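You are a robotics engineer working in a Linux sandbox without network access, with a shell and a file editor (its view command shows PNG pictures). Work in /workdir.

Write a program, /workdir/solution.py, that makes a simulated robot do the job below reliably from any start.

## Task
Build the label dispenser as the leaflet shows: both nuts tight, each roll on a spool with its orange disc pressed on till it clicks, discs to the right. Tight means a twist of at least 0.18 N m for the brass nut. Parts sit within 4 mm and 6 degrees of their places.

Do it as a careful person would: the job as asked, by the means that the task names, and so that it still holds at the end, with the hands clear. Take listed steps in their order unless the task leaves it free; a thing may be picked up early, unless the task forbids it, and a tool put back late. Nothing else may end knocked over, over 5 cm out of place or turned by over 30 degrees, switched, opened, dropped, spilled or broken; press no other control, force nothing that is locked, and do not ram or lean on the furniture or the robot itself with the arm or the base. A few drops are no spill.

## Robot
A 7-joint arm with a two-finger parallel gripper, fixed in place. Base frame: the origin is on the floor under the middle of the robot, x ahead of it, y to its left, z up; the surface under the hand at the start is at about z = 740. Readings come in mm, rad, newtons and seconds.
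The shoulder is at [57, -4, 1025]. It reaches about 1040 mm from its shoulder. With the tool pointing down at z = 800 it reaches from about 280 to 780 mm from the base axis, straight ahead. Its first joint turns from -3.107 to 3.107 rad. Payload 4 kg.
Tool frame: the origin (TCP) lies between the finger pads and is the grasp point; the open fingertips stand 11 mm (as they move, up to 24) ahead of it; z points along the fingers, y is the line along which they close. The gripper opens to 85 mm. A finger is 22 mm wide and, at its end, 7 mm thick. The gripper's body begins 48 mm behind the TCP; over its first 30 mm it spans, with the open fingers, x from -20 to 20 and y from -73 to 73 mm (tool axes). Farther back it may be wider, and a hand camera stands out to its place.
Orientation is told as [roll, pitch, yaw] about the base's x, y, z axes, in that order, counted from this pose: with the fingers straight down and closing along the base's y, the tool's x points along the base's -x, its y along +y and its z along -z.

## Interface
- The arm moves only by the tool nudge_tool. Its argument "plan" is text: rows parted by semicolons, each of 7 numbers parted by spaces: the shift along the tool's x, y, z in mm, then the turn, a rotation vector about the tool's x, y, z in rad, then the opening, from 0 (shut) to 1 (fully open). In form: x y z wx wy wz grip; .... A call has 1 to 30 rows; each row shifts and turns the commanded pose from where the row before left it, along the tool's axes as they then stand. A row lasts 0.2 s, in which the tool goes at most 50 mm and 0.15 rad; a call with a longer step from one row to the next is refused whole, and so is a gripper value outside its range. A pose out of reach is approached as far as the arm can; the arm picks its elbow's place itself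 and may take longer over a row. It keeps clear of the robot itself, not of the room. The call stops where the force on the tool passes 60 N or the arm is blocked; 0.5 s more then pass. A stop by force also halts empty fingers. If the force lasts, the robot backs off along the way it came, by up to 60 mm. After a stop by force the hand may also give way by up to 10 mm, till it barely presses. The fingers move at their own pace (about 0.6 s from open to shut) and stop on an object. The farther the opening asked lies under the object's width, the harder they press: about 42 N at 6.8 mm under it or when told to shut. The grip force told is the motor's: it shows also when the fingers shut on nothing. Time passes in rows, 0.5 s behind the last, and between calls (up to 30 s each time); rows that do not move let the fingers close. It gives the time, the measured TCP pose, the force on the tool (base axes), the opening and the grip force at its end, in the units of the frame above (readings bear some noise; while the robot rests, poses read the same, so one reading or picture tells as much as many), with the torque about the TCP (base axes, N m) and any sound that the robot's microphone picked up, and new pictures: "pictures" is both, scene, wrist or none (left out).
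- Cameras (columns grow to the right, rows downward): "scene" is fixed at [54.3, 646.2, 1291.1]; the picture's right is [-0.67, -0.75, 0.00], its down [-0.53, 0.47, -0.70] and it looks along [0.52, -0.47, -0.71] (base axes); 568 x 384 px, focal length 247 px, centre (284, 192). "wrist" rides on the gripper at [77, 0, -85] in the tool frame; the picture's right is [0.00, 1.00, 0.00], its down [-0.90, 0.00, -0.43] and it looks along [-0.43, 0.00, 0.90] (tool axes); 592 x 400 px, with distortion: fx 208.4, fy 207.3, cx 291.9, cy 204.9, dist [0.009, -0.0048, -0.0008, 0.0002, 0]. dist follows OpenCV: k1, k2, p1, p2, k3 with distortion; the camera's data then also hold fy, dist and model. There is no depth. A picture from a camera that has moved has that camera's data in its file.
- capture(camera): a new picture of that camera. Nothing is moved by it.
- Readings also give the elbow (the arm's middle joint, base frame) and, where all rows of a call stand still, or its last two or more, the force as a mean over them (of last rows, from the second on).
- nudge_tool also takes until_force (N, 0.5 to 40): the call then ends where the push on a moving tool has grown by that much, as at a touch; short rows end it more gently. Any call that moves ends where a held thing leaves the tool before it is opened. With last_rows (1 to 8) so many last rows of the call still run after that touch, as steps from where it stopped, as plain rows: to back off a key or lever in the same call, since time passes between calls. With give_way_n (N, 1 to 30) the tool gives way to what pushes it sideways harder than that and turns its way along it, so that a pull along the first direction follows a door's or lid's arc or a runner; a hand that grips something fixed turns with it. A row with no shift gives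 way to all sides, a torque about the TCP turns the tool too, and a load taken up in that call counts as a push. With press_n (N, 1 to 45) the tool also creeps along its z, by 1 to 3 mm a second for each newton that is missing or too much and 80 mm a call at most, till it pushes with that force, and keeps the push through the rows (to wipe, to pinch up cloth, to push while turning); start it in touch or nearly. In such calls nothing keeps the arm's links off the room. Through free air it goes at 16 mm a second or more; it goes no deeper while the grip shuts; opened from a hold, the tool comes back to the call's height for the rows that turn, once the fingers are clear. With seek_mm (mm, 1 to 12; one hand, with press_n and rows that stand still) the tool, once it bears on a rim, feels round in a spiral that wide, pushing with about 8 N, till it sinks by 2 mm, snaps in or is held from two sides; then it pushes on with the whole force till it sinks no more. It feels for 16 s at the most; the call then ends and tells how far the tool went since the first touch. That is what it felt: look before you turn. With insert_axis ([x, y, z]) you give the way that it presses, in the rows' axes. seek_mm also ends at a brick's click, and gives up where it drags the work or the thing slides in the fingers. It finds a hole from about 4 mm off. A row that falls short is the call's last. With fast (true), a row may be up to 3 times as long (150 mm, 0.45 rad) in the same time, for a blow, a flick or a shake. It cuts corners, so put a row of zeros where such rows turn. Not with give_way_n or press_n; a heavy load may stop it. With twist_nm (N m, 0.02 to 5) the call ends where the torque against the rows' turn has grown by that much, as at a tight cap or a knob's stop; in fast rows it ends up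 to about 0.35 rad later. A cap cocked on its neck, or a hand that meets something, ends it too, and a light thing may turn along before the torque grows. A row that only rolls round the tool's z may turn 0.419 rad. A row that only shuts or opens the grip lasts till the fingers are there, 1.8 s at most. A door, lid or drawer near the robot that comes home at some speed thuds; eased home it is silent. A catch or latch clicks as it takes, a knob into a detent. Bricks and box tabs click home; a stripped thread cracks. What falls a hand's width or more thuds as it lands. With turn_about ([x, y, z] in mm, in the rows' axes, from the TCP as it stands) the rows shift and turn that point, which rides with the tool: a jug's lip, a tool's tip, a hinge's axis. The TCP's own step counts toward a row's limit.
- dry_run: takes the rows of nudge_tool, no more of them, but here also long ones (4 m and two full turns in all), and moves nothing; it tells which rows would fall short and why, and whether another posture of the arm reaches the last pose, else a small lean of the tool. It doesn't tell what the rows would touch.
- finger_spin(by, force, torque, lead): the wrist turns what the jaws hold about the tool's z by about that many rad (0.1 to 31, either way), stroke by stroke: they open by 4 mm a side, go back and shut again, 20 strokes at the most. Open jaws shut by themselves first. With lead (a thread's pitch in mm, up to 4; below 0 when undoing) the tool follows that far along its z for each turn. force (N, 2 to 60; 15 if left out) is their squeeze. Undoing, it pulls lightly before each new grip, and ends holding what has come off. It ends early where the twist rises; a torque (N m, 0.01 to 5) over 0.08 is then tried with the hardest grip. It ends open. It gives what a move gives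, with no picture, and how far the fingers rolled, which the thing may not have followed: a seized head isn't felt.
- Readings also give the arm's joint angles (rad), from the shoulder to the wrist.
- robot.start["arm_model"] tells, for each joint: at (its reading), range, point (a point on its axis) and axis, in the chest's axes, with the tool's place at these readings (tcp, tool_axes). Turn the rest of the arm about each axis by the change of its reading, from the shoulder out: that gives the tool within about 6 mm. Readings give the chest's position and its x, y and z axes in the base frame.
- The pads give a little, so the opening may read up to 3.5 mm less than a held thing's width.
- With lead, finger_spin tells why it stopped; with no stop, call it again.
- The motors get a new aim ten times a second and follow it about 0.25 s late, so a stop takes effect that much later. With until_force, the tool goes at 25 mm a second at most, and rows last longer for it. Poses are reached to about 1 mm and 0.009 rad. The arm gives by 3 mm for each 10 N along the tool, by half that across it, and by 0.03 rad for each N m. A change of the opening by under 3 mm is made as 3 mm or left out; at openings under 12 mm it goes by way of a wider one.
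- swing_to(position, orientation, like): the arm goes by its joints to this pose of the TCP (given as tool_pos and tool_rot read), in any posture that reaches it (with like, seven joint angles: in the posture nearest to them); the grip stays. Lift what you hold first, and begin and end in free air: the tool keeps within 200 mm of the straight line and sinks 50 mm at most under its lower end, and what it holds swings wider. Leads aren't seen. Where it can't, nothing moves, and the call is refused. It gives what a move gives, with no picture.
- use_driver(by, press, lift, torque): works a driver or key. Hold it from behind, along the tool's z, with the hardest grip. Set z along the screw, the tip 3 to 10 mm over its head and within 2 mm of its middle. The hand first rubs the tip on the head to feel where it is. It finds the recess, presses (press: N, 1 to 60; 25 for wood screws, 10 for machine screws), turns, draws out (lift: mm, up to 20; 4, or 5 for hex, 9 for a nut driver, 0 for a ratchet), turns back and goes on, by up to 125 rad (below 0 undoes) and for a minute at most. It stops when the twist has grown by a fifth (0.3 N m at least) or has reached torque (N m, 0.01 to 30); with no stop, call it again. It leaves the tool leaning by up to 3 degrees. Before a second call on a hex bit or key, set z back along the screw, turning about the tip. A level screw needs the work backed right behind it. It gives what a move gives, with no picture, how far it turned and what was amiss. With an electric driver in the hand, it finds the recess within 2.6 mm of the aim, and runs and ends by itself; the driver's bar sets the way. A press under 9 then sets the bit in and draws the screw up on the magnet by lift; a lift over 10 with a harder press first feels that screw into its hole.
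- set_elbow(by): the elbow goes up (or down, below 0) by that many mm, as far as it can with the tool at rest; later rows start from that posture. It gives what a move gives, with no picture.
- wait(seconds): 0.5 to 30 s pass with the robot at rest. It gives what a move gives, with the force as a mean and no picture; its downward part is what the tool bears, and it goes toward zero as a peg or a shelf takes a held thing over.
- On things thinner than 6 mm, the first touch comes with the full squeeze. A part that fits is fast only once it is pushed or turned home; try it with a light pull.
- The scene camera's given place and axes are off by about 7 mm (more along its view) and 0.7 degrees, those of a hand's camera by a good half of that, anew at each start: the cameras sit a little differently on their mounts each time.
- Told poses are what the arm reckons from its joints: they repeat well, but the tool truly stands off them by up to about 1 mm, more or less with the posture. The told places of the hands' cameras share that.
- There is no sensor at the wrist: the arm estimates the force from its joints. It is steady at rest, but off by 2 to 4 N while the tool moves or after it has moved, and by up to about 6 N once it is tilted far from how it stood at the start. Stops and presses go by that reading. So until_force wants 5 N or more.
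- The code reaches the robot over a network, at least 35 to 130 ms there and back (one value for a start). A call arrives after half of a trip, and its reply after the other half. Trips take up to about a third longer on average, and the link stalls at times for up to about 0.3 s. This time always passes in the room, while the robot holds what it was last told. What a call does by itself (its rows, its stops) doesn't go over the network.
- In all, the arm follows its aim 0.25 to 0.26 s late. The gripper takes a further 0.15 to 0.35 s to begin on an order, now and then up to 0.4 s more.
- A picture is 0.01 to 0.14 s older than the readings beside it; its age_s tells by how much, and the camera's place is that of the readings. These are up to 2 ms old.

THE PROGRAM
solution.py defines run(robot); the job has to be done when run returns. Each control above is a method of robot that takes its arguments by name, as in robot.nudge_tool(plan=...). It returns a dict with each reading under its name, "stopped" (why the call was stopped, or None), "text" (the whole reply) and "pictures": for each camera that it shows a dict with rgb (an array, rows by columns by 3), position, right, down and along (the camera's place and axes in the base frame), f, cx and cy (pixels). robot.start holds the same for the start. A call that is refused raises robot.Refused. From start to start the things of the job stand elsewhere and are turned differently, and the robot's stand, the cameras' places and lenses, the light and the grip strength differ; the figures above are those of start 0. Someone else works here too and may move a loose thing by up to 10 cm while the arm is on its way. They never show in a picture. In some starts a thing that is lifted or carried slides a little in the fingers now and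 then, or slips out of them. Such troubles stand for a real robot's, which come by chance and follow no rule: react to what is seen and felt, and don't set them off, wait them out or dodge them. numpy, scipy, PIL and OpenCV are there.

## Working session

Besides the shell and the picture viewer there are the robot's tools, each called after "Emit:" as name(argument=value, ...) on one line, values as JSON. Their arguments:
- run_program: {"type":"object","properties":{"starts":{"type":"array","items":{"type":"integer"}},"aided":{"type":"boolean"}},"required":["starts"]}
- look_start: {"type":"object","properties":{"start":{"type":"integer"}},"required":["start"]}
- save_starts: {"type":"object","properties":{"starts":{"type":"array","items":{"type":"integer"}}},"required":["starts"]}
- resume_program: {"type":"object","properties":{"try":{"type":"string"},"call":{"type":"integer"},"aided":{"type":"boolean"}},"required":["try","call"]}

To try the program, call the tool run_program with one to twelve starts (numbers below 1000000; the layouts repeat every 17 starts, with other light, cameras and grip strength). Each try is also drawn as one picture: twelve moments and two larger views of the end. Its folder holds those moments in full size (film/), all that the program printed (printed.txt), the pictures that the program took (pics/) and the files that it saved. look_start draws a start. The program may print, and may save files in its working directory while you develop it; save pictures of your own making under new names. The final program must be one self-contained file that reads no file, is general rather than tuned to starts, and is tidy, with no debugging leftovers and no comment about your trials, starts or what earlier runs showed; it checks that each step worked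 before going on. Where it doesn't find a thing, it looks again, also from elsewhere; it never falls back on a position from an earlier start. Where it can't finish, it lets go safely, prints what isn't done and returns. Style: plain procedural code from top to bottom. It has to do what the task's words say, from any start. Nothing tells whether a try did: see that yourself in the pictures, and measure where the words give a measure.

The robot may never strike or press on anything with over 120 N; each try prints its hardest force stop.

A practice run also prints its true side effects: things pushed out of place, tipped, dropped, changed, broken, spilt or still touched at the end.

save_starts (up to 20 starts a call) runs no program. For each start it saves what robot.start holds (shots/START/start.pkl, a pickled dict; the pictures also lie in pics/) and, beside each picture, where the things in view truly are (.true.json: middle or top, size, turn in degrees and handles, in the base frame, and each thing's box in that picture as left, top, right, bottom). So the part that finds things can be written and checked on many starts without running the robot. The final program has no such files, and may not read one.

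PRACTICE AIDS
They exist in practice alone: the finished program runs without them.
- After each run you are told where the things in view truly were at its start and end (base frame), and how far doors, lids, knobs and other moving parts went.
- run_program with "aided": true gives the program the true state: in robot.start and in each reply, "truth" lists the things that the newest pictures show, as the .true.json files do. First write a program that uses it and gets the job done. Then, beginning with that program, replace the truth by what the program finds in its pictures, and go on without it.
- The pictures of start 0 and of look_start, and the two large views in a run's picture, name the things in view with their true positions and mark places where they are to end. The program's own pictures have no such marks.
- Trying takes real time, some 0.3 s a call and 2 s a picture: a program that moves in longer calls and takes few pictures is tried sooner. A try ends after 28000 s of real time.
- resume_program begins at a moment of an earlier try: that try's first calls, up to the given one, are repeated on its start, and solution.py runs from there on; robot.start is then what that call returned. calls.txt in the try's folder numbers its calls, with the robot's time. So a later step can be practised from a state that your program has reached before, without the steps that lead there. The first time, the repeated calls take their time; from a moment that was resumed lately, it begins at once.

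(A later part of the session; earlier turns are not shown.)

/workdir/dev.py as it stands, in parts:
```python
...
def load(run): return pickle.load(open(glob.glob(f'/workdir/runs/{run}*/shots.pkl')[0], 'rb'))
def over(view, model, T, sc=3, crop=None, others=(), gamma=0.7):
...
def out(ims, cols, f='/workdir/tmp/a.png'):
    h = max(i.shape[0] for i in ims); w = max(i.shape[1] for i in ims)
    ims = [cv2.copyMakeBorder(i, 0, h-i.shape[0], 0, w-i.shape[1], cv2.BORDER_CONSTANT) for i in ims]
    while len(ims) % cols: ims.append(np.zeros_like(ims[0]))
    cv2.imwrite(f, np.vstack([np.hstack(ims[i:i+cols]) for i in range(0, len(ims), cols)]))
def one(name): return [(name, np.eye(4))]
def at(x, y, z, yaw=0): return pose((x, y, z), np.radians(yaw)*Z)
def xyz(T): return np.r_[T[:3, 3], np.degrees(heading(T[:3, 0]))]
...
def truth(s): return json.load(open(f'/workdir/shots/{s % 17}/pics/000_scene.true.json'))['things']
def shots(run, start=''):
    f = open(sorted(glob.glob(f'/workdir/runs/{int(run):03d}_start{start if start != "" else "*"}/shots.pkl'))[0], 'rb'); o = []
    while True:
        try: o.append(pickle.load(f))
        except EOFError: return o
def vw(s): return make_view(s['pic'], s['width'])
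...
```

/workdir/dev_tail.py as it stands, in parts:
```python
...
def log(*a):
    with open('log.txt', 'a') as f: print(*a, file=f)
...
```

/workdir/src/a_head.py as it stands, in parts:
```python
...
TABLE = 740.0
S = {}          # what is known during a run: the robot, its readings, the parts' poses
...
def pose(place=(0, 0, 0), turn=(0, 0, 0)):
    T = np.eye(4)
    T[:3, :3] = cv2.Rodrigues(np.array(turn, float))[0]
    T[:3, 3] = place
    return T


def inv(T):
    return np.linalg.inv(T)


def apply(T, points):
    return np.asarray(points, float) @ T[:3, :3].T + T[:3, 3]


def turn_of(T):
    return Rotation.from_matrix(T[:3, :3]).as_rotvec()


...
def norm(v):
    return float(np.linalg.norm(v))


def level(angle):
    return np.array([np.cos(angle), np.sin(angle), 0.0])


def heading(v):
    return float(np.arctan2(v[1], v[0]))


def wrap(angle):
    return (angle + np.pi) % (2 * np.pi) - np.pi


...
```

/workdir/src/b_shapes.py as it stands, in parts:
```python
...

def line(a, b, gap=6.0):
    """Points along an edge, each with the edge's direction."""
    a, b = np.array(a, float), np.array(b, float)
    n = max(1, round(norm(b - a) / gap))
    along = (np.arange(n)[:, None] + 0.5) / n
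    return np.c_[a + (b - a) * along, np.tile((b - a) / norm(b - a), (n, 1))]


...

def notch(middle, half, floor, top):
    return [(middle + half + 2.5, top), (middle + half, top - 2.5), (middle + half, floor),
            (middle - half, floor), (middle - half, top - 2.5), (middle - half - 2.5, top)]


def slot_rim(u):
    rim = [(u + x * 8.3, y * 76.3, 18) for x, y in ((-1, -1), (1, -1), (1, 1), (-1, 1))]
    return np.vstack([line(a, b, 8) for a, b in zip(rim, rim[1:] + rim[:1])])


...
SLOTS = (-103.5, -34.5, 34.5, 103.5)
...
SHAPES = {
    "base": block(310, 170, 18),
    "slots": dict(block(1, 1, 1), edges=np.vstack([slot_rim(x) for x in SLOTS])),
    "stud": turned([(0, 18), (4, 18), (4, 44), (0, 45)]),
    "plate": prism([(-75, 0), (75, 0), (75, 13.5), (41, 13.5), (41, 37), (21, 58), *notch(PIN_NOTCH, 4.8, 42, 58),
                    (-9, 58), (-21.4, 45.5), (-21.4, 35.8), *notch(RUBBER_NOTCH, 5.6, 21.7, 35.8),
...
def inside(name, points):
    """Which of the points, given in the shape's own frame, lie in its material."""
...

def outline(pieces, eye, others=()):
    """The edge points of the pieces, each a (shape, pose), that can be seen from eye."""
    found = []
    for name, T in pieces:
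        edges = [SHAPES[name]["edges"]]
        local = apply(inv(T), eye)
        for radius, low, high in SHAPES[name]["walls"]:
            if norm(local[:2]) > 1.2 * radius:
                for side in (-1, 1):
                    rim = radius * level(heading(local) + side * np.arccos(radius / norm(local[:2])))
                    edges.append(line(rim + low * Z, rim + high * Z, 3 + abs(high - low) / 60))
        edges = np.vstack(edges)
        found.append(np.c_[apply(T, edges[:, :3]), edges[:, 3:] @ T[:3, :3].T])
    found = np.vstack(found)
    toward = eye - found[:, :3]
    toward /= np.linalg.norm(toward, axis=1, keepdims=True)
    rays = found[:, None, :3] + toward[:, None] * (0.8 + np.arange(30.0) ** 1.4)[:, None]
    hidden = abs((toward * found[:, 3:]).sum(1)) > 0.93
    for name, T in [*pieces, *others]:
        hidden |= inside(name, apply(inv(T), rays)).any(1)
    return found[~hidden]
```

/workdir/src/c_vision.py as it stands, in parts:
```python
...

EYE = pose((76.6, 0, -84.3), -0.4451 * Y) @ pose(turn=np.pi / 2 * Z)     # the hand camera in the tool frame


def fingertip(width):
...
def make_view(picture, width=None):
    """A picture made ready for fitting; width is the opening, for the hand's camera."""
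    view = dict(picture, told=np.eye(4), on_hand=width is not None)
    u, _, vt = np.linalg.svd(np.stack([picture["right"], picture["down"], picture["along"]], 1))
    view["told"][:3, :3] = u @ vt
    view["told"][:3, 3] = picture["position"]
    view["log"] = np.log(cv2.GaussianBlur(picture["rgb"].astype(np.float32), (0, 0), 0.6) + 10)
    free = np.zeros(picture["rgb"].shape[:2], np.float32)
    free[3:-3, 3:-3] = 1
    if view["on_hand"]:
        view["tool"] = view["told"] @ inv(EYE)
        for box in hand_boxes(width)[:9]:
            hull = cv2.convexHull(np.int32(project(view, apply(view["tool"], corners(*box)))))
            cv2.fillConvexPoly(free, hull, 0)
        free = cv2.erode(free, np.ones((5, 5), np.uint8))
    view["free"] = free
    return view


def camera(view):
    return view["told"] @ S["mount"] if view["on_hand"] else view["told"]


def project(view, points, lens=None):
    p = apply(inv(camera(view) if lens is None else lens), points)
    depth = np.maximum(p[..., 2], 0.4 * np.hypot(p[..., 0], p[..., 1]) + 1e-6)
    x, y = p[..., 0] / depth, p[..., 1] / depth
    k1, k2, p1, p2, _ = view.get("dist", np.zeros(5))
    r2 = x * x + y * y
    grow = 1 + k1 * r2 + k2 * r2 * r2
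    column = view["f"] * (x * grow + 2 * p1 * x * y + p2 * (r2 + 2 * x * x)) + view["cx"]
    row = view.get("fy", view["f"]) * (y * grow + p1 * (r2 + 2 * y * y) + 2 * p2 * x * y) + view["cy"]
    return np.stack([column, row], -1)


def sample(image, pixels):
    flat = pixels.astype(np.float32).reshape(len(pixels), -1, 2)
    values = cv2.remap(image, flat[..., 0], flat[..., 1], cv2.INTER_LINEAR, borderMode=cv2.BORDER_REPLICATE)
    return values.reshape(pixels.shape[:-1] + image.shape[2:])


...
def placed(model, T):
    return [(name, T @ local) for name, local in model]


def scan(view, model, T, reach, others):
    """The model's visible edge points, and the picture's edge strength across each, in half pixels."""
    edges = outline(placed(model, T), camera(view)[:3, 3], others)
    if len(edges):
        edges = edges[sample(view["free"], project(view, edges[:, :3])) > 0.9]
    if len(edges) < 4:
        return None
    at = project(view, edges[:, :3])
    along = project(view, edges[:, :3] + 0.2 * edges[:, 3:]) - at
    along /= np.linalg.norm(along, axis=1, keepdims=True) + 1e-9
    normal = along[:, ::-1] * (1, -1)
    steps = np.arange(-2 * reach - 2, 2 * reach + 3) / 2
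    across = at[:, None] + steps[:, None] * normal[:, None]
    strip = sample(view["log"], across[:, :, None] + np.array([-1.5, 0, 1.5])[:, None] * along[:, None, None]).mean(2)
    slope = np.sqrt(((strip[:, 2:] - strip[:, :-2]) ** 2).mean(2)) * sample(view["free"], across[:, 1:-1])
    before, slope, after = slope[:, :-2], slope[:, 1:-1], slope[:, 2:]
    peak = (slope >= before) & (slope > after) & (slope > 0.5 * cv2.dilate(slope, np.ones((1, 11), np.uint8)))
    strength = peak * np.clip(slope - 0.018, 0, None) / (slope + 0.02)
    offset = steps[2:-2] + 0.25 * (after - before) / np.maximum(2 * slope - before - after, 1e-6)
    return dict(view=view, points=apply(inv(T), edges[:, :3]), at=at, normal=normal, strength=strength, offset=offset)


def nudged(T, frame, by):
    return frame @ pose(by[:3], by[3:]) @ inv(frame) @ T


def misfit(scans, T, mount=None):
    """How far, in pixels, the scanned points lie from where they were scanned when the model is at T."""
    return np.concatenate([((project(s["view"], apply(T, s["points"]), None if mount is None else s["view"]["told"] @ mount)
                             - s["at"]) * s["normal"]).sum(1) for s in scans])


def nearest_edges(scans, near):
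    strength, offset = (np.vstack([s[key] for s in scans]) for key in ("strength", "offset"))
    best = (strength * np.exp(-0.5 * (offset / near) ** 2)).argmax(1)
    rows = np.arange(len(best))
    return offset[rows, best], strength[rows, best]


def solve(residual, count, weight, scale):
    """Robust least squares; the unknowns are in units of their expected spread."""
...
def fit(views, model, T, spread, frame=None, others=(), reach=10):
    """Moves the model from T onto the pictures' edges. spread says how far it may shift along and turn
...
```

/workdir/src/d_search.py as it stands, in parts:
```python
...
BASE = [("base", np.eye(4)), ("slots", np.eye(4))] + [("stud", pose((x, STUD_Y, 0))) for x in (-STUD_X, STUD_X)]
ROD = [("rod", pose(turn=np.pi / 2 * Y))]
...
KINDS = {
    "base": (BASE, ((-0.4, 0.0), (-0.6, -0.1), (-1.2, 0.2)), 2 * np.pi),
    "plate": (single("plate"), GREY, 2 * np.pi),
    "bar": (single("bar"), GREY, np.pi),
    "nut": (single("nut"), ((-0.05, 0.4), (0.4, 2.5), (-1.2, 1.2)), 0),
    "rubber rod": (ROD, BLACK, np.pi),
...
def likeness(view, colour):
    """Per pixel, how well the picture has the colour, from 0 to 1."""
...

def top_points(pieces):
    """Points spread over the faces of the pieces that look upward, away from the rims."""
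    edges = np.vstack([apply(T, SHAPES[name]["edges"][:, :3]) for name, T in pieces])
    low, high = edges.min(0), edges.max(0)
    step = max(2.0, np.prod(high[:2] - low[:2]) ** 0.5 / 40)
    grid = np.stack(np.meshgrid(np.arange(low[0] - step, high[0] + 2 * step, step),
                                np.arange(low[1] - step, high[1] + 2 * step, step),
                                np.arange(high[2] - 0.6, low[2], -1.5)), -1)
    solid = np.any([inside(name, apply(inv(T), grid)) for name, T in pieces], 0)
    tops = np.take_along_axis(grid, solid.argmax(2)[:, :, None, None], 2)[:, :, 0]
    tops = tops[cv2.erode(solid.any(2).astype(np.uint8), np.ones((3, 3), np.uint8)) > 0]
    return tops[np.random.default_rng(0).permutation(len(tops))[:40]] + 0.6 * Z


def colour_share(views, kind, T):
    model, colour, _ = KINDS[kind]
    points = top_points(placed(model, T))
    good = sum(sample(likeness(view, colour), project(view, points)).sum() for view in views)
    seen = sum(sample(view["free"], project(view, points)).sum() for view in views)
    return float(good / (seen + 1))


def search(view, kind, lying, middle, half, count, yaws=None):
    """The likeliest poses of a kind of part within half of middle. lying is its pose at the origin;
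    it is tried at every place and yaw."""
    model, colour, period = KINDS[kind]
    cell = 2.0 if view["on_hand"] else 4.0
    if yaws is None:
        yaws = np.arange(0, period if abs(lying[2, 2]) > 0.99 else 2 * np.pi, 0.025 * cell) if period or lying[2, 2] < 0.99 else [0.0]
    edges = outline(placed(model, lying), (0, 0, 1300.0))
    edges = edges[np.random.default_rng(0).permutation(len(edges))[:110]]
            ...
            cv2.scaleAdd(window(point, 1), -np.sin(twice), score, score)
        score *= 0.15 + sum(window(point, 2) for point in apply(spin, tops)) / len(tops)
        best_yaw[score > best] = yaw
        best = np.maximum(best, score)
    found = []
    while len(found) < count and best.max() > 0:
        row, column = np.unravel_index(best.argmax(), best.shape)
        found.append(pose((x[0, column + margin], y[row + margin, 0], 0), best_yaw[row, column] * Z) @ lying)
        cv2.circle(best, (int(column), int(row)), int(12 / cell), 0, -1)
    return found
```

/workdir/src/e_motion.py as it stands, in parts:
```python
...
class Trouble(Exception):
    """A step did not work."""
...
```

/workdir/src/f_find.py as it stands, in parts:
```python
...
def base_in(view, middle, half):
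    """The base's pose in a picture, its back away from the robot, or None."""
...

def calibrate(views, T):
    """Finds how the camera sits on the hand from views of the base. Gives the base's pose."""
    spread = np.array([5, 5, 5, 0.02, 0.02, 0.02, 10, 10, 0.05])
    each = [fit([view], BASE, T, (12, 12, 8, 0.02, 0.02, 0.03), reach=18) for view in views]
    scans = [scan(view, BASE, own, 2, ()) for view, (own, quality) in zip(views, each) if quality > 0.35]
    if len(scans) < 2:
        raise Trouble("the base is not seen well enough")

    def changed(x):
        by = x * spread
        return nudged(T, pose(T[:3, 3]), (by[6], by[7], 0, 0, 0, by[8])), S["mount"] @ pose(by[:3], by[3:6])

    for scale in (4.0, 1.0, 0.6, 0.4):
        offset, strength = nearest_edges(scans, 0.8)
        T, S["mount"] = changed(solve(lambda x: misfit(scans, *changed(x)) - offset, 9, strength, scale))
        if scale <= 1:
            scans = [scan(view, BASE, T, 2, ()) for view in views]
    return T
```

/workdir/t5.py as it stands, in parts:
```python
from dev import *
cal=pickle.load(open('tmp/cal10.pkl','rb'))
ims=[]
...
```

View /workdir/tmp/a.png

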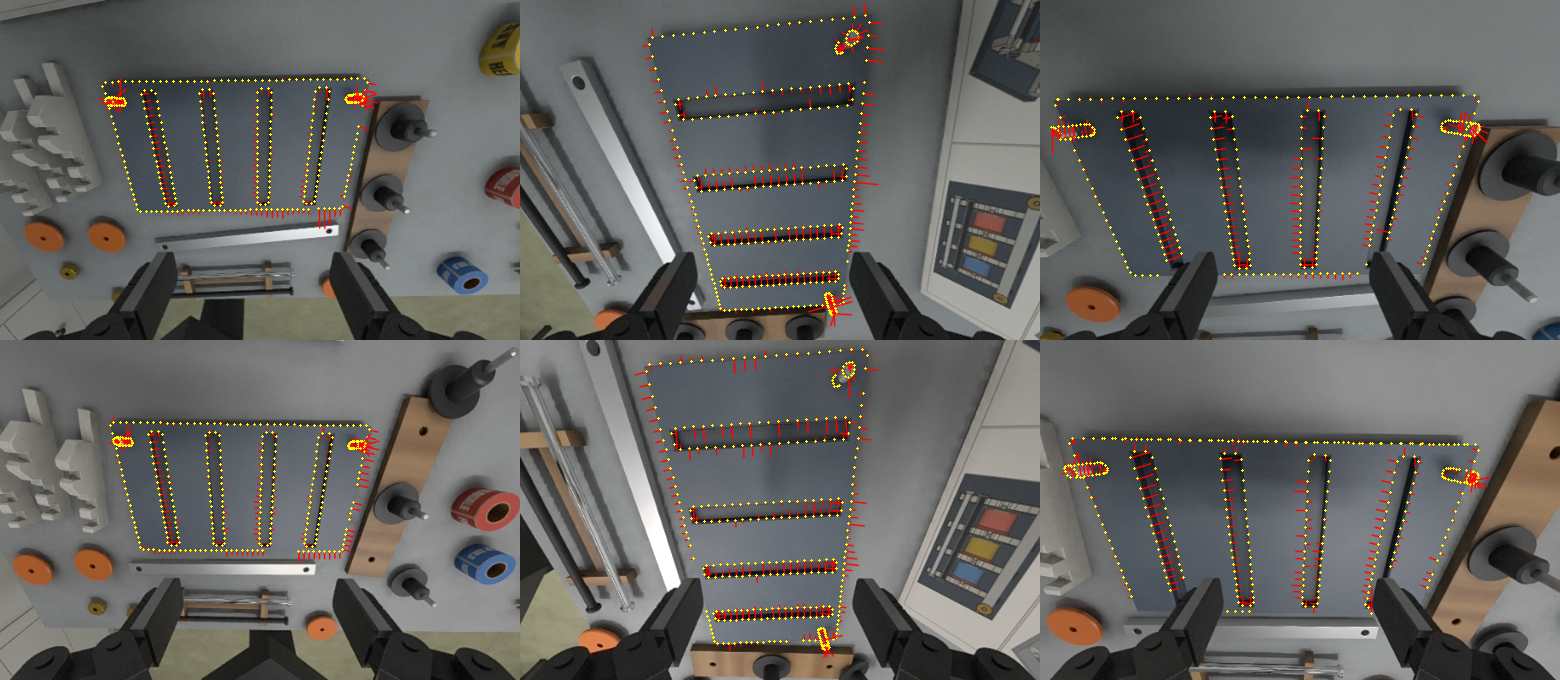

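```bash
cd /workdir && cat > t6.py <<'E'
from dev import *
import dev
cal=pickle.load(open('tmp/cal10.pkl','rb'))
def rim(u,hx,hy,z):
    r=[(u+x*hx,y*hy,z) for x,y in((-1,-1),(1,-1),(1,1),(-1,1))]
    return np.vstack([line(a,b,8) for a,b in zip(r,r[1:]+r[:1])])
D={st:shots(10,st) for st in cal}
def trial(name,conv,model):
    devs=[];ms=[];rs=[]
    for st in cal:
        sh=D[st]; S.update(sh[0]['state']); T,S['mount']=cal[st]
        V=[vw(sh[i]) for i in (0,4,5,6)]
        for v in V: v['log']=conv(cv2.GaussianBlur(v['rgb'].astype(np.float32),(0,0),0.6))
        spread=np.array([5,5,5,.02,.02,.02,10,10,.05])
        def changed(x):
            by=x*spread
            return nudged(T,pose(T[:3,3]),(by[6],by[7],0,0,0,by[8])),S['mount']@pose(by[:3],by[3:6])
        for it in range(3):
            scans=[scan(v,model,T,4,()) for v in V]; offset,strength=nearest_edges(scans,2 if it<1 else 1)
            x=solve(lambda x:misfit(scans,*changed(x))-offset,len(spread),strength,0.5)
            T,S['mount']=changed(x)
        rs.append(np.median(abs(offset[strength>0.2])))
        devs+= [xyz(fit([v],model,T,(2,2,2,0,0,0.01),reach=3)[0])-xyz(T) for v in V]; ms.append(np.r_[S['mount'][:3,3],np.degrees(turn_of(S['mount']))])
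    print(name,'res',np.mean(rs).round(3),'rms',np.std(devs,0),'mount mean',np.mean(ms,0),'sd',np.std(ms,0))
convs=dict(log=lambda a:np.log(a+10),raw=lambda a:a/90,lin=lambda a:(a/90)**2.2/2.2)
for c in convs:
    trial(c+' outline',convs[c],one('base'))
    for hx,z in ((8.3,18),(8.9,18),(7.9,17)):
        SHAPES['slots']['edges']=np.vstack([rim(u,hx,68+hx,z) for u in SLOTS]); SHAPES['base']['mask0']=0
        if z<18: continue
        trial(f'{c} {hx}',convs[c],BASE)
E
python t6.py
```

```text
log outline res 0.196 rms [0.27 0.26 0.54 0.07] mount mean [ 0.62  0.09 -1.72 -0.08 -0.31  0.36] sd [2.39 2.63 4.95 0.23 0.35 0.64]
log 8.3 res 0.437 rms [0.16 0.22 0.64 0.05] mount mean [-0.93  0.5  -1.93 -0.07  0.01  0.09] sd [2.08 2.66 5.15 0.24 0.27 0.49]
log 8.9 res 0.425 rms [0.26 0.21 0.91 0.07] mount mean [ 0.45 -0.02 -1.59 -0.08 -0.29  0.36] sd [1.85 2.58 4.99 0.24 0.18 0.37]
raw outline res 0.175 rms [0.26 0.32 0.66 0.05] mount mean [ 0.48  0.12 -1.68 -0.08 -0.29  0.38] sd [2.33 2.65 4.95 0.23 0.31 0.58]
raw 8.3 res 0.354 rms [0.11 0.17 0.38 0.04] mount mean [-1.72  0.43 -1.8  -0.07  0.18  0.02] sd [1.81 2.65 4.97 0.24 0.2  0.46]
raw 8.9 res 0.332 rms [0.11 0.13 0.41 0.03] mount mean [-0.36  0.2  -1.61 -0.07 -0.12  0.2 ] sd [1.85 2.6  4.99 0.23 0.21 0.37]
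lin outline res 0.178 rms [0.4  0.5  0.9  0.05] mount mean [ 0.37  0.11 -1.67 -0.08 -0.27  0.4 ] sd [2.29 2.58 4.9  0.23 0.28 0.53]
lin 8.3 res 0.351 rms [0.13 0.14 0.34 0.05] mount mean [-1.85  0.31 -1.67 -0.06  0.2  -0.01] sd [1.97 2.6  4.84 0.24 0.21 0.44]
lin 8.9 res 0.268 rms [0.14 0.12 0.34 0.04] mount mean [-0.87  0.2  -1.57 -0.06 -0.    0.1 ] sd [1.92 2.58 4.9  0.24 0.21 0.38]
```

```bash
cd /workdir && python - <<'E'
s=open('src/c_vision.py').read()
s=s.replace('''    view["log"] = np.log(cv2.GaussianBlur(picture["rgb"].astype(np.float32), (0, 0), 0.6) + 10)
''','''    view["light"] = cv2.GaussianBlur((picture["rgb"].astype(np.float32) + 10) ** GAMMA, (0, 0), 0.6)
    view["log"] = np.log(view["light"]) / GAMMA
''')
s=s.replace('''    strip = sample(view["log"], across[:, :, None] + np.array([-1.5, 0, 1.5])[:, None] * along[:, None, None]).mean(2)
    slope = np.sqrt(((strip[:, 2:] - strip[:, :-2]) ** 2).mean(2)) * sample(view["free"], across[:, 1:-1])
    before, slope, after = slope[:, :-2], slope[:, 1:-1], slope[:, 2:]
    peak = (slope >= before) & (slope > after) & (slope > 0.5 * cv2.dilate(slope, np.ones((1, 11), np.uint8)))
    strength = peak * np.clip(slope - 0.018, 0, None) / (slope + 0.02)
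    offset = steps[2:-2] + 0.25 * (after - before) / np.maximum(2 * slope - before - after, 1e-6)
''','''    strip = sample(view["light"], across[:, :, None] + np.array([-1.5, 0, 1.5])[:, None] * along[:, None, None]).mean(2)
    slope = np.sqrt(((strip[:, 2:] - strip[:, :-2]) ** 2).mean(2))
    before, slope, after = slope[:, :-2], slope[:, 1:-1], slope[:, 2:]
    contrast = slope / (GAMMA * strip[:, 2:-2].mean(2)) * sample(view["free"], across[:, 2:-2])
    peak = (slope >= before) & (slope > after) & (contrast > 0.4 * cv2.dilate(contrast, np.ones((1, 11), np.uint8)))
    strength = peak * np.clip(contrast - 0.016, 0, None) / (contrast + 0.02)
    offset = steps[2:-2] + 0.25 * (after - before) / np.maximum(2 * slope - before - after, 1e-6)
''')
s=s.replace('''# the hand camera in the tool frame
''','''# the hand camera in the tool frame
GAMMA = 2.2
''')
open('src/c_vision.py','w').write(s)
E
cat > t6.py <<'E'
from dev import *
import dev
cal=pickle.load(open('tmp/cal10.pkl','rb'))
def rim(u,hx,hy,z,gap):
    r=[(u+x*hx,y*hy,z) for x,y in((-1,-1),(1,-1),(1,1),(-1,1))]
    return np.vstack([line(a,b,gap) for a,b in zip(r,r[1:]+r[:1])])
D={st:shots(10,st) for st in cal}
def trial(name,model,idx=(0,1,3,4,5,6,7),dc=0):
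    devs=[];ms=[];rs=[]
    for st in cal:
        sh=D[st]; S.update(sh[0]['state']); T,S['mount']=cal[st]
        V=[vw(sh[i]) for i in idx]
        for v in V: v['cx']+=dc; v['cy']+=dc
        spread=np.array([5,5,5,.02,.02,.02,10,10,.05])
        def changed(x):
            by=x*spread
            return nudged(T,pose(T[:3,3]),(by[6],by[7],0,0,0,by[8])),S['mount']@pose(by[:3],by[3:6])
        for it in range(4):
            scans=[scan(v,model,T,4,()) for v in V]; offset,strength=nearest_edges(scans,2.5 if it<2 else 1)
            x=solve(lambda x:misfit(scans,*changed(x))-offset,len(spread),strength,1 if it<1 else 0.5)
            T,S['mount']=changed(x)
        rs.append(np.median(abs(offset[strength>0.2])))
        devs+= [xyz(fit([v],model,T,(2,2,0,0,0,0.01),reach=3)[0])-xyz(T) for v in V]; ms.append(np.r_[S['mount'][:3,3],np.degrees(turn_of(S['mount']))])
    print(name,'res',np.mean(rs).round(3),'rms',np.std(devs,0),'mount mean',np.mean(ms,0),'sd',np.std(ms,0))
for g in (1.0,1.6,2.2):
    dev.GAMMA=g
    trial(f'{g} outline',one('base'))
    for hx,gap in ((8.9,8),(9.2,8),(9.0,20)):
        SHAPES['slots']['edges']=np.vstack([rim(u,hx,68+hx,18,gap) for u in SLOTS])
        trial(f'{g} {hx} {gap}',BASE)
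    trial(f'{g} {hx} {gap} dc',BASE,dc=-0.5)
E
python t6.py
```

```text
1.0 outline res 0.248 rms [0.33 0.43 0.   0.06] mount mean [-0.68 -0.01 -1.64 -0.1  -0.03  0.  ] sd [2.16 2.77 4.93 0.25 0.23 0.28]
1.0 8.9 8 res 0.367 rms [0.19 0.25 0.   0.06] mount mean [-0.71  0.06 -1.5  -0.09 -0.03 -0.  ] sd [1.99 2.56 4.93 0.23 0.22 0.28]
1.0 9.2 8 res 0.431 rms [0.21 0.28 0.   0.07] mount mean [-0.69 -0.2  -1.42 -0.11 -0.03  0.  ] sd [2.05 2.54 4.91 0.23 0.21 0.28]
1.0 9.0 20 res 0.365 rms [0.35 0.38 0.   0.06] mount mean [-0.56 -0.01 -1.48 -0.1  -0.06  0.07] sd [2.04 2.61 4.94 0.24 0.22 0.39]
1.0 9.0 20 dc res 0.359 rms [0.19 0.26 0.   0.06] mount mean [-1.08 -0.08 -1.43  0.01 -0.06 -0.01] sd [2.01 2.63 4.9  0.24 0.22 0.28]
1.6 outline res 0.262 rms [0.34 0.43 0.   0.07] mount mean [-0.51 -0.03 -1.63 -0.1  -0.07  0.12] sd [2.37 2.76 4.91 0.25 0.3  0.49]
1.6 8.9 8 res 0.321 rms [0.24 0.25 0.   0.06] mount mean [-0.54  0.08 -1.49 -0.09 -0.08  0.1 ] sd [2.09 2.54 4.9  0.23 0.27 0.51]
1.6 9.2 8 res 0.384 rms [0.3  0.32 0.   0.06] mount mean [-0.69 -0.1  -1.42 -0.11 -0.04  0.08] sd [2.04 2.6  5.   0.23 0.23 0.42]
1.6 9.0 20 res 0.342 rms [0.24 0.3  0.   0.06] mount mean [-0.53  0.07 -1.52 -0.09 -0.07  0.11] sd [2.12 2.61 4.91 0.24 0.26 0.51]
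1.6 9.0 20 dc res 0.334 rms [0.18 0.24 0.   0.06] mount mean [-1.16 -0.03 -1.43  0.01 -0.05 -0.01] sd [2.   2.61 4.93 0.24 0.22 0.28]
2.2 outline res 0.271 rms [0.32 0.46 0.   0.06] mount mean [-0.86 -0.04 -1.61 -0.1   0.    0.  ] sd [2.15 2.75 4.9  0.25 0.23 0.28]
2.2 8.9 8 res 0.302 rms [0.26 0.23 0.   0.06] mount mean [-0.56  0.08 -1.46 -0.09 -0.07  0.09] sd [2.07 2.56 4.91 0.23 0.26 0.49]
2.2 9.2 8 res 0.347 rms [0.19 0.22 0.   0.06] mount mean [-0.77 -0.06 -1.41 -0.1  -0.02 -0.01] sd [2.   2.55 4.94 0.23 0.22 0.28]
2.2 9.0 20 res 0.33 rms [0.24 0.29 0.   0.07] mount mean [-0.53  0.09 -1.5  -0.08 -0.08  0.11] sd [2.13 2.6  4.89 0.23 0.27 0.52]
2.2 9.0 20 dc res 0.315 rms [0.17 0.21 0.   0.06] mount mean [-1.18 -0.02 -1.41  0.01 -0.05 -0.01] sd [2.01 2.6  4.92 0.23 0.22 0.28]
```

```bash
cd /workdir && python - <<'E'
s=open('src/c_vision.py').read()
s=s.replace('+ view["cx"]','+ view["cx"] - 0.5').replace('+ view["cy"]','+ view["cy"] - 0.5')
open('src/c_vision.py','w').write(s)
s=open('src/b_shapes.py').read()
s=s.replace('x * 8.3, y * 76.3','x * 8.9, y * 76.9')
open('src/b_shapes.py','w').write(s)
s=open('src/f_find.py').read()
s=s[:s.index('def calibrate')]+'''def calibrate(views, T):
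    """Finds how the camera sits on the hand from views of the base. Gives the base's pose."""
    spread = np.array([5, 5, 5, 0.02, 0.02, 0.02, 10, 10, 0.05])

    def changed(x):
        by = x * spread
        return nudged(T, pose(T[:3, 3]), (by[6], by[7], 0, 0, 0, by[8])), S["mount"] @ pose(by[:3], by[3:6])

    whole = [view for view in views if sees(view, T[:3, 3], 130)]
    each = [fit([view], BASE, T, (12, 12, 8, 0.02, 0.02, 0.03), reach=18) for view in whole]
    scans = [scan(view, BASE, own, 2, ()) for view, (own, quality) in zip(whole, each) if quality > 0.35]
    if len(scans) < 2:
        raise Trouble("the base is not seen well enough")
    for near in (4.0, 3.0, 2.5, 1.5, 1.0, 1.0):
        offset, strength = nearest_edges(scans, near)
        T, S["mount"] = changed(solve(lambda x: misfit(scans, *changed(x)) - offset, 9, strength, near / 2))
        scans = [s for s in (scan(view, BASE, T, 5, ()) for view in views) if s]
    return T


# ---------------------------------------------------------------- finding the loose parts

def sees(view, place, within=260):
    """Whether a place lies in the open, and that near to the spot the camera looks at."""
    return norm((place - aim_of(view))[:2]) < within and sample(view["free"], project(view, [place]))[0] > 0.9


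def aim_of(view):
    eye, along = view["told"][:3, 3], view["told"][:3, 2] - 0.15 * view["told"][:3, 1]
    return eye + along * (TABLE - eye[2]) / min(along[2], -0.3)


def candidates(views, kind, lying, middle=None, half=220, count=4, others=()):
    """(score, pose) for the places where the views show something like the part, best first."""
    model, found = KINDS[kind][0], []
    for view in views:
        for T in search(view, kind, lying, aim_of(view) if middle is None else middle, half, count):
            near = [v for v in views if v is view or sees(v, T[:3, 3])]
            if colour_share(near, kind, T) > 0.25 and not any(same(kind, T, known, 4) for _, known in found):
                T, quality = fit(near, model, T, (3, 3, 0, 0, 0, 0.04 if KINDS[kind][2] else 0), others=others, reach=4)
                found.append((quality * colour_share(near, kind, T), T))
    return sorted(found, key=lambda entry: -entry[0])


def same(kind, A, B, within):
    period = KINDS[kind][2]
    turn = wrap((heading(A[:3, 0]) - heading(B[:3, 0])) * 2 * np.pi / period) if period else 0
    return norm(A[:3, 3] - B[:3, 3]) < within and abs(turn) < 0.1


'''
open('src/f_find.py','w').write(s)
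E
cat > t7.py <<'E'
from dev import *
import sys
cal={}; names={'plate':'side plate','bar':'locking bar','nut':'brass nut','rubber rod':'rubber rod','steel rod':'steel rod','red roll':'red label roll','yellow roll':'yellow label roll','blue roll':'blue label roll','disc':'x','holder':'x','spool':'spool'}
N={'plate':4,'nut':2,'disc':3,'spool':3}
res={}
for st in (17,19,20,21,23,24,25,26,27,29,30,32):
    sh=shots(10,st); S.update(sh[0]['state']); S['mount']=np.eye(4)
    V=[vw(s) for s in sh]; t=time.time()
    b=[t for t in truth(st) if t['name']=='dispenser base'][0]
    T=base_in(V[0],np.array(b['centre'][:2])+20,120)
    T=calibrate(V,pose((*T[:2,3],TABLE),heading(T[:3,0])*Z)); cal[st]=(T,S['mount'])
    txt=''
    for kind in sys.argv[1:]:
        c=candidates([V[i] for i in (0,1,2,3,7,8)],kind,pose((TABLE+(17 if 'rod' in kind else 7 if kind=='spool' else 0))*Z),count=N.get(kind,1)+2)
        keep=[]
        for sc,A in c:
            if all(norm(A[:3,3]-K[:3,3])>15 for _,K in keep): keep.append((sc,A))
        res[st,kind]=keep
        tr=[np.array(t['centre'][:2]) for t in truth(st) if t['name']==names[kind]]
        txt+=f' | {kind[:3]} '+' '.join('%d%s'%(100*sc,'' if not tr else '(%.0f)'%min(norm(A[:2,3]-p) for p in tr)) for sc,A in keep[:N.get(kind,1)+1])
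    print(st,txt,round(time.time()-t))
pickle.dump(cal,open('tmp/cal10.pkl','wb')); pickle.dump(res,open('tmp/res_%s.pkl'%sys.argv[1][:3],'wb'))
E
export OMP_NUM_THREADS=1; python t7.py plate bar nut disc > tmp/o1.txt & python t7.py "rubber rod" "steel rod" "red roll" "yellow roll" "blue roll" holder spool > tmp/o2.txt; wait; cat tmp/o1.txt tmp/o2.txt
```

```text
17  | pla 74(1) 66(1) 65(1) 56(25) 39(181) | bar 65(1) 54(18) | nut 79(2) 69(1) 33(527) | dis 80 67 61 50 7
19  | pla 84(1) 69(1) 69(1) 67(1) 57(24) | bar 65(1) 54(19) | nut 81(1) 79(1) 33(738) | dis 83 61 55 36 8
20  | pla 82(1) 74(2) 71(2) 68(1) 59(27) | bar 83(1) 63(20) | nut 84(1) 71(1) 40(634) | dis 79 62 58 37 9
21  | pla 82(1) 73(0) 72(1) 70(1) 56(33) | bar 69(1) 59(365) | nut 81(1) 77(1) 21(730) | dis 81 65 58 36 8
23  | pla 79(0) 64(1) 64(1) 62(1) 51(24) | bar 80(0) 65(19) | nut 81(1) 73(1) 38(664) | dis 77 71 64 27 8
24  | pla 72(1) 64(1) 62(1) 62(1) 52(28) | bar 72(1) 60(19) | nut 78(1) 73(1) 41(781) | dis 76 63 60 49 8
25  | pla 78(1) 74(1) 70(1) 69(1) 42(25) | bar 75(0) 53(34) | nut 79(1) 76(1) 37(749) | dis 74 65 65 39 8
26  | pla 67(1) 66(1) 66(0) 30(207) 29(217) | bar 80(0) 64(19) | nut 71(0) 67(1) 30(635) | dis 72 69 59 36 7
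27  | pla 70(0) 70(0) 70(0) 66(0) 62(269) | bar 65(0) 54(19) | nut 82(1) 74(1) 41(818) | dis 76 63 59 36 9
29  | pla 83(1) 74(1) 71(2) 69(2) 53(22) | bar 77(2) 64(18) | nut 78(1) 76(1) 42(737) | dis 77 65 60 42 9
30  | pla 78(1) 76(1) 75(1) 74(0) 45(744) | bar 82(0) 68(18) | nut 80(1) 78(0) 34(512) | dis 72 51 44 41 9
32  | pla 74(1) 73(1) 64(1) 43(26) 34(754) | bar 76(1) 61(18) | nut 76(1) 74(1) 32(766) | dis 79 70 62 59 9Traceback (most recent call last):
  File "/workdir/t7.py", line 14, in <module>
    c=candidates([V[i] for i in (0,1,2,3,7,8)],kind,pose((TABLE+(17 if 'rod' in kind else 7 if kind=='spool' else 0))*Z),count=N.get(kind,1)+2)
  File "/workdir/src/f_find.py", line 52, in candidates
    if colour_share(near, kind, T) > 0.25 and not any(same(kind, T, known, 4) for _, known in found):
       ~~~~~~~~~~~~^^^^^^^^^^^^^^^
  File "/workdir/src/d_search.py", line 61, in colour_share
    good = sum(sample(likeness(view, colour), project(view, points)).sum() for view in views)
  File "/workdir/src/d_search.py", line 61, in <genexpr>
    good = sum(sample(likeness(view, colour), project(view, points)).sum() for view in views)
               ~~~~~~^^^^^^^^^^^^^^^^^^^^^^^^^^^^^^^^^^^^^^^^^^^^^^^
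  File "/workdir/src/c_vision.py", line 67, in sample
    flat = pixels.astype(np.float32).reshape(len(pixels), -1, 2)
ValueError: cannot reshape array of size 0 into shape (0,newaxis,2)
```

```bash
cd /workdir && python - <<'E'
s=open('src/b_shapes.py').read()
a=s.index('def line('); b=s.index('def notch(')
s=s[:a]+'''def spaced(low, high, gap):
    n = max(1, round(abs(high - low) / gap))
    return low + (high - low) * (np.arange(n) + 0.5) / n


def line(a, b, gap=6.0):
    """Points along an edge, each with the edge's direction."""
    a, b = np.array(a, float), np.array(b, float)
    along = (b - a) / norm(b - a)
    return np.array([(*(a + k * along), *along) for k in spaced(0, norm(b - a), gap)])


def ring(radius, z, x=0.0, y=0.0):
    a = np.linspace(0, 2 * np.pi, int(np.clip(radius * 2, 12, 44)), endpoint=False)
    c, s = np.cos(a), np.sin(a)
    return np.c_[x + radius * c, y + radius * s, z + 0 * a, -s, c, 0 * a]


def raster(profile):
    mask = np.zeros((1000, 1400), np.uint8)
    cv2.fillPoly(mask, [np.int32(np.round((np.array(profile) + (175, 125)) * 4))], 1)
    return cv2.erode(mask, np.ones((3, 3), np.uint8)) > 0


def sides(profile, gap):
    """Points round a profile, each with the outward direction."""
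    return [(p[0], p[1], p[4], -p[3]) for a, b in zip(profile, profile[1:] + profile[:1])
            for p in line((*a, 0), (*b, 0), gap)]


def prism(profile, half, marks=(), gap=6.0):
    """A (y, z) profile drawn out along x from -half to half."""
    edges = list(marks)
    for a, b in zip(profile, profile[1:] + profile[:1]):
        edges += [line((x, *a), (x, *b), gap) for x in (-half, half)]
        edges.append(line((-half, *a), (half, *a), min(gap, half * 0.7)))
    mask = raster(profile)
    skin = [(x, y, z, 0, ny, nz) for y, z, ny, nz in sides(profile, gap) for x in spaced(-half, half, gap)]
    rows, columns = np.nonzero(cv2.erode(np.uint8(mask), np.ones((15, 15), np.uint8))[::32, ::32])
    skin += [(side * half, 8 * c - 175, 8 * r - 125, side, 0, 0) for r, c in zip(rows, columns) for side in (-1, 1)]
    return dict(half=half, mask=mask, edges=np.vstack(edges), walls=[], skin=np.array(skin))


def block(length, width, height, marks=(), gap=8.0):
    y = width / 2
    return prism([(-y, 0), (y, 0), (y, height), (-y, height)], length / 2, marks, gap)


def turned(profile):
    """An (r, z) profile turned about z."""
    walls = [(a[0], a[1], b[1]) for a, b in zip(profile, profile[1:]) if a[0] == b[0] > 0]
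    skin = [(*(r * level(a) + z * Z), *(nr * level(a) + nz * Z)) for r, z, nr, nz in sides(profile, 5.0) if r
            for a in spaced(0, 2 * np.pi, min(6 / r, 0.7))]
    return dict(half=None, mask=raster([(r or -2, z) for r, z in profile]), walls=walls, skin=np.array(skin),
                edges=np.vstack([ring(r, z) for r, z in profile if r]))


'''+s[b:]
s=s.replace('0, 799)','0, 999)').replace('dict(block(1, 1, 1), edges','dict(block(8, 8, 8), edges')
a=s.index('def outline(')
s=s[:a]+'''def features(pieces, which):
    """The "edges" or the "skin" of the pieces, each a (shape, pose), as points with directions."""
    return np.vstack([np.c_[apply(T, SHAPES[name][which][:, :3]), SHAPES[name][which][:, 3:] @ T[:3, :3].T]
                      for name, T in pieces])


def hidden(points, eye, pieces):
    toward = (eye - points) / np.linalg.norm(eye - points, axis=1, keepdims=True)
    rays = points[:, None] + toward[:, None] * (0.8 + np.arange(30.0) ** 1.4)[:, None]
    return np.any([inside(name, apply(inv(T), rays)).any(1) for name, T in pieces], 0)


def outline(pieces, eye, others=()):
    """The edge points of the pieces that can be seen from eye past the others."""
    found = [features(pieces, "edges")]
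    for name, T in pieces:
        local = apply(inv(T), eye)
        for radius, low, high in SHAPES[name]["walls"]:
            if norm(local[:2]) > 1.2 * radius:
                for side in (-1, 1):
                    rim = radius * level(heading(local) + side * np.arccos(radius / norm(local[:2])))
                    found.append(line(apply(T, rim + low * Z), apply(T, rim + high * Z), 3 + abs(high - low) / 60))
    found = np.vstack(found)
    toward = (eye - found[:, :3]) / np.linalg.norm(eye - found[:, :3], axis=1, keepdims=True)
    found = found[abs((toward * found[:, 3:]).sum(1)) < 0.93]
    return found[~hidden(found[:, :3], eye, [*pieces, *others])]


def top_points(pieces):
    """Points spread over the faces of the pieces that are seen from above."""
    skin = features(pieces, "skin")
    tops = skin[skin[:, 5] > 0.75, :3]
    tops = tops[np.random.default_rng(0).permutation(len(tops))[:80]]
    return tops[~hidden(tops, tops[0] + 5000 * Z, pieces)]


'''
open('src/b_shapes.py','w').write(s)

s=open('src/d_search.py').read()
a=s.index('def top_points('); b=s.index('def search(')
s=s[:a]+'''def colour_share(views, kind, T, others=()):
    """How much of the part's top has its colour."""
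    model, colour, _ = KINDS[kind]
    tops, good, seen = top_points(placed(model, T)), 0, 1
    for view in views:
        pixels = project(view, tops)
        shown = ~hidden(tops, camera(view)[:3, 3], [*placed(model, T), *others])
        good += sample(likeness(view, colour), pixels) @ shown
        seen += sample(view["free"], pixels) @ shown
    return float(good / seen)


'''+s[b:]
s=s.replace('''        cv2.circle(best, (int(column), int(row)), int(12 / cell), 0, -1)
''','''        covered = (apply(found[-1] @ inv(lying), edges[:, :3])[:, :2] - middle[:2]) / cell + size // 2
        cv2.fillConvexPoly(best, cv2.convexHull(np.int32(covered)), 0)
        cv2.circle(best, (int(column), int(row)), int(12 / cell), 0, -1)
''')
open('src/d_search.py','w').write(s)

s=open('src/c_vision.py').read()
s=s.replace('''along[:, None, None]).mean(2)
    slope =''','''along[:, None, None])
    askew, strip = ((strip[:, 2:-2, 2] - strip[:, 2:-2, 0]) ** 2).mean(2) / 9, strip.mean(2)
    slope =''')
s=s.replace('''(contrast + 0.02)
''','''(contrast + 0.02) / (1 + (5 * askew / (slope ** 2 + 1e-6)) ** 2)
''')
open('src/c_vision.py','w').write(s)
E
export OMP_NUM_THREADS=1; python t7.py plate bar nut disc > tmp/o1.txt & python t7.py "rubber rod" "steel rod" "red roll" "yellow roll" "blue roll" holder spool > tmp/o2.txt; wait; cat tmp/o1.txt tmp/o2.txt
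```

```text
17  | pla 63(1) 62(2) 59(1) 57(1) 33(178) | bar 67(1) 41(81) | nut 73(2) 63(1) 17(498) | dis 79 67 60 39 7
19  | pla 73(1) 64(1) 63(1) 60(1) 32(79) | bar 67(1) 44(526) | nut 79(1) 74(1) 20(819) | dis 83 62 57 28 7
20  | pla 73(1) 65(2) 62(2) 60(1) 26(71) | bar 86(1) 54(41) | nut 77(1) 70(1) 19(647) | dis 79 62 57 29 7
21  | pla 74(1) 65(1) 64(0) 63(1) 25(274) | bar 70(1) 54(27) | nut 74(1) 71(1) 16(760) | dis 83 65 58 27 8
23  | pla 71(0) 58(1) 58(1) 55(1) 23(284) | bar 83(0) 49(64) | nut 78(1) 71(1) 25(713) | dis 77 71 66 25 8
24  | pla 61(1) 57(1) 54(1) 52(1) 36(183) | bar 73(1) 48(49) | nut 71(1) 69(1) 30(783) | dis 77 63 59 31 8
25  | pla 71(1) 64(1) 62(1) 62(1) 28(19) | bar 78(0) 53(19) | nut 72(1) 72(1) 24(797) | dis 75 65 64 30 8
26  | pla 58(1) 58(0) 57(1) 33(64) 33(174) | bar 83(0) 59(23) | nut 66(0) 64(1) 21(635) | dis 73 67 58 28 7
27  | pla 65(0) 64(1) 58(0) 58(0) 41(547) | bar 66(0) 47(43) | nut 79(1) 69(1) 28(812) | dis 77 63 60 27 9
29  | pla 75(1) 68(1) 64(2) 61(2) 31(560) | bar 79(2) 41(74) | nut 76(1) 73(1) 29(785) | dis 79 61 55 29 8
30  | pla 70(1) 69(1) 68(1) 67(0) 44(743) | bar 86(0) 42(102) | nut 76(1) 74(0) 24(512) | dis 72 52 51 35 8
32  | pla 68(0) 66(1) 60(1) 57(1) 27(754) | bar 76(1) 46(56) | nut 72(1) 68(1) 20(520) | dis 80 71 62 50 8
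17  | rub 51(4) 36(364) | ste 48(44) 43(13) | red 83(0) 43(172) | yel 70(1) 6(27) | blu 75(1) 10(39) | hol 30 29 | spo 60(1) 55(1) 51(0) 39(417) 8
19  | rub 49(3) 27(353) | ste 46(5) 42(44) | red 82(0) 13(300) | yel 73(2) | blu 69(1) 8(25) | hol 42 34 | spo 64(1) 64(1) 58(1) 21(271) 7
20  | rub 65(1) 38(500) | ste 50(3) 40(16) | red 89(0) 14(173) | yel 79(1) 6(38) | blu 71(1) 10(39) | hol 43 28 | spo 66(1) 58(1) 36(5) 31(390) 8
21  | rub 58(1) 44(459) | ste 40(12) 36(11) | red 89(1) 13(301) | yel 64(1) | blu 70(1) 7(25) | hol 52 33 | spo 61(1) 34(7) 27(8) 24(589) 8
23  | rub 57(0) 41(18) | ste 40(44) 40(7) | red 86(0) 42(239) | yel 68(0) | blu 62(1) 5(25) | hol 32 23 | spo 58(0) 56(0) 48(0) 28(266) 8
24  | rub 58(1) 41(122) | ste 43(2) 37(333) | red 87(0) 13(656) | yel 57(1) | blu 74(0) 9(23) | hol 46 26 | spo 53(0) 48(0) 42(500) 42(9) 8
25  | rub 59(1) 35(127) | ste 47(1) 44(548) | red 84(1) 15(276) | yel 77(1) | blu 60(1) | hol 37 33 | spo 61(0) 59(0) 52(1) 28(253) 8
26  | rub 58(5) 37(243) | ste 42(5) 37(22) | red 84(0) 26(173) | yel 63(0) | blu 67(0) | hol 38 30 | spo 57(1) 55(1) 49(1) 16(362) 8
27  | rub 58(1) 40(194) | ste 43(44) 37(181) | red 88(0) 29(182) | yel 62(1) | blu 64(1) | hol 61 23 | spo 57(1) 37(7) 30(7) 19(275) 9
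29  | rub 67(2) 41(30) | ste 46(531) 39(360) | red 82(2) 13(579) | yel 63(2) | blu 64(2) | hol 66 33 | spo 61(2) 49(6) 44(10) 19(198) 9
30  | rub 57(0) 27(279) | ste 46(5) 38(44) | red 82(1) 49(189) | yel 79(1) | blu 67(0) 7(24) | hol 51 47 | spo 65(1) 60(0) 59(0) 29(425) 9
32  | rub 61(1) 26(273) | ste 38(87) 35(44) | red 88(1) 17(160) | yel 69(1) 7(21) | blu 60(1) | hol 51 39 | spo 66(2) 55(1) 52(1) 20(204) 8
```

```bash
cd /workdir && cat > t8.py <<'E'
from dev import *
cal=pickle.load(open('tmp/cal10.pkl','rb')); res={**pickle.load(open('tmp/res_pla.pkl','rb')),**pickle.load(open('tmp/res_rub.pkl','rb'))}
N={'plate':3,'nut':2,'disc':3,'spool':1}
stats={}; ims=[]
for st in cal:
    sh=shots(10,st); S.update(sh[0]['state']); B,S['mount']=cal[st]; V=[vw(s) for s in sh]
    tr=[t for t in truth(st) if t['name']=='steel rod'][0]
    res[st,'steel rod']=[(1,at(*tr['centre'][:2],757,tr['yaw']+90))]; res[st,'base']=[(1,B)]
    for kind in KINDS:
        for sc,T in res[st,kind][:N.get(kind,1)]:
            tops=top_points(placed(KINDS[kind][0],T))
            for v in V:
                if sees(v,T[:3,3]):
                    l=cv2.GaussianBlur(v['log'],(0,0),0.8); px=project(v,tops); ok=sample(v['free'],px)>0.9
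                    r,g,b=sample(l,px)[ok].T; m=np.median(l.mean(2)[v['free']>0])
                    stats.setdefault(kind,[]).append(np.c_[r-g,(r+g)/2-b,(r+g+b)/3-m])
    if st in (17,21,27,29): ims+= [over(V[3],ROD,res[st,'steel rod'][0][1],sc=2,crop=(560,250))]
    if st in (17,21,27,29): ims+= [over(V[8],one('holder'),res[st,'holder'][0][1],sc=1.5,crop=(420,330))]
for k,v in stats.items(): print(k.ljust(12),*np.percentile(np.vstack(v),(2,15,50,85,98),axis=0).T)
out(ims[::2]+ims[1::2],4)
E
python t8.py
```

```text
base         [-0.19 -0.14 -0.1  -0.06 -0.03] [-0.26 -0.22 -0.16 -0.11 -0.05] [-1.15 -0.53 -0.2   0.04  0.19]
plate        [-0.07 -0.04 -0.    0.03  0.04] [-0.04 -0.02  0.04  0.07  0.09] [-0.4  -0.03  0.32  0.49  0.59]
bar          [-0.08 -0.05 -0.02  0.01  0.02] [-0.1  -0.07 -0.02  0.01  0.02] [-0.    0.2   0.67  0.98  1.13]
nut          [0.06 0.14 0.19 0.23 0.25] [0.4  0.66 0.93 1.03 1.08] [-0.76 -0.63 -0.46 -0.1   0.5 ]
rubber rod   [-0.09 -0.05 -0.01  0.03  0.15] [-0.11 -0.08 -0.02  0.02  0.24] [-1.13 -0.95 -0.52 -0.13  0.07]
steel rod    [-0.08 -0.04 -0.    0.08  0.16] [-0.08 -0.05  0.01  0.13  0.29] [-0.49 -0.23  0.06  0.31  0.48]
holder       [-0.08 -0.02  0.16  0.24  0.28] [-0.11 -0.03  0.26  0.41  0.48] [-1.47 -0.85 -0.26  0.11  0.23]
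spool        [-0.1  -0.06 -0.02  0.02  0.07] [-0.12 -0.08 -0.02  0.02  0.1 ] [-1.38 -1.13 -0.6  -0.22  0.52]
red roll     [0.55 0.61 0.81 0.91 0.96] [0.33 0.44 0.52 0.58 0.62] [-0.46 -0.25 -0.14 -0.07  0.01]
yellow roll  [0.11 0.14 0.18 0.2  0.22] [0.77 0.85 1.05 1.2  1.28] [-0.38 -0.06  0.08  0.17  0.24]
blue roll    [-0.52 -0.47 -0.39 -0.15 -0.09] [-0.77 -0.72 -0.62 -0.37 -0.28] [-0.13 -0.06 -0.01  0.05  0.13]
disc         [0.39 0.53 0.65 0.71 0.75] [0.41 0.61 0.93 1.14 1.23] [-0.64 -0.33 -0.16  0.09  0.31]
```

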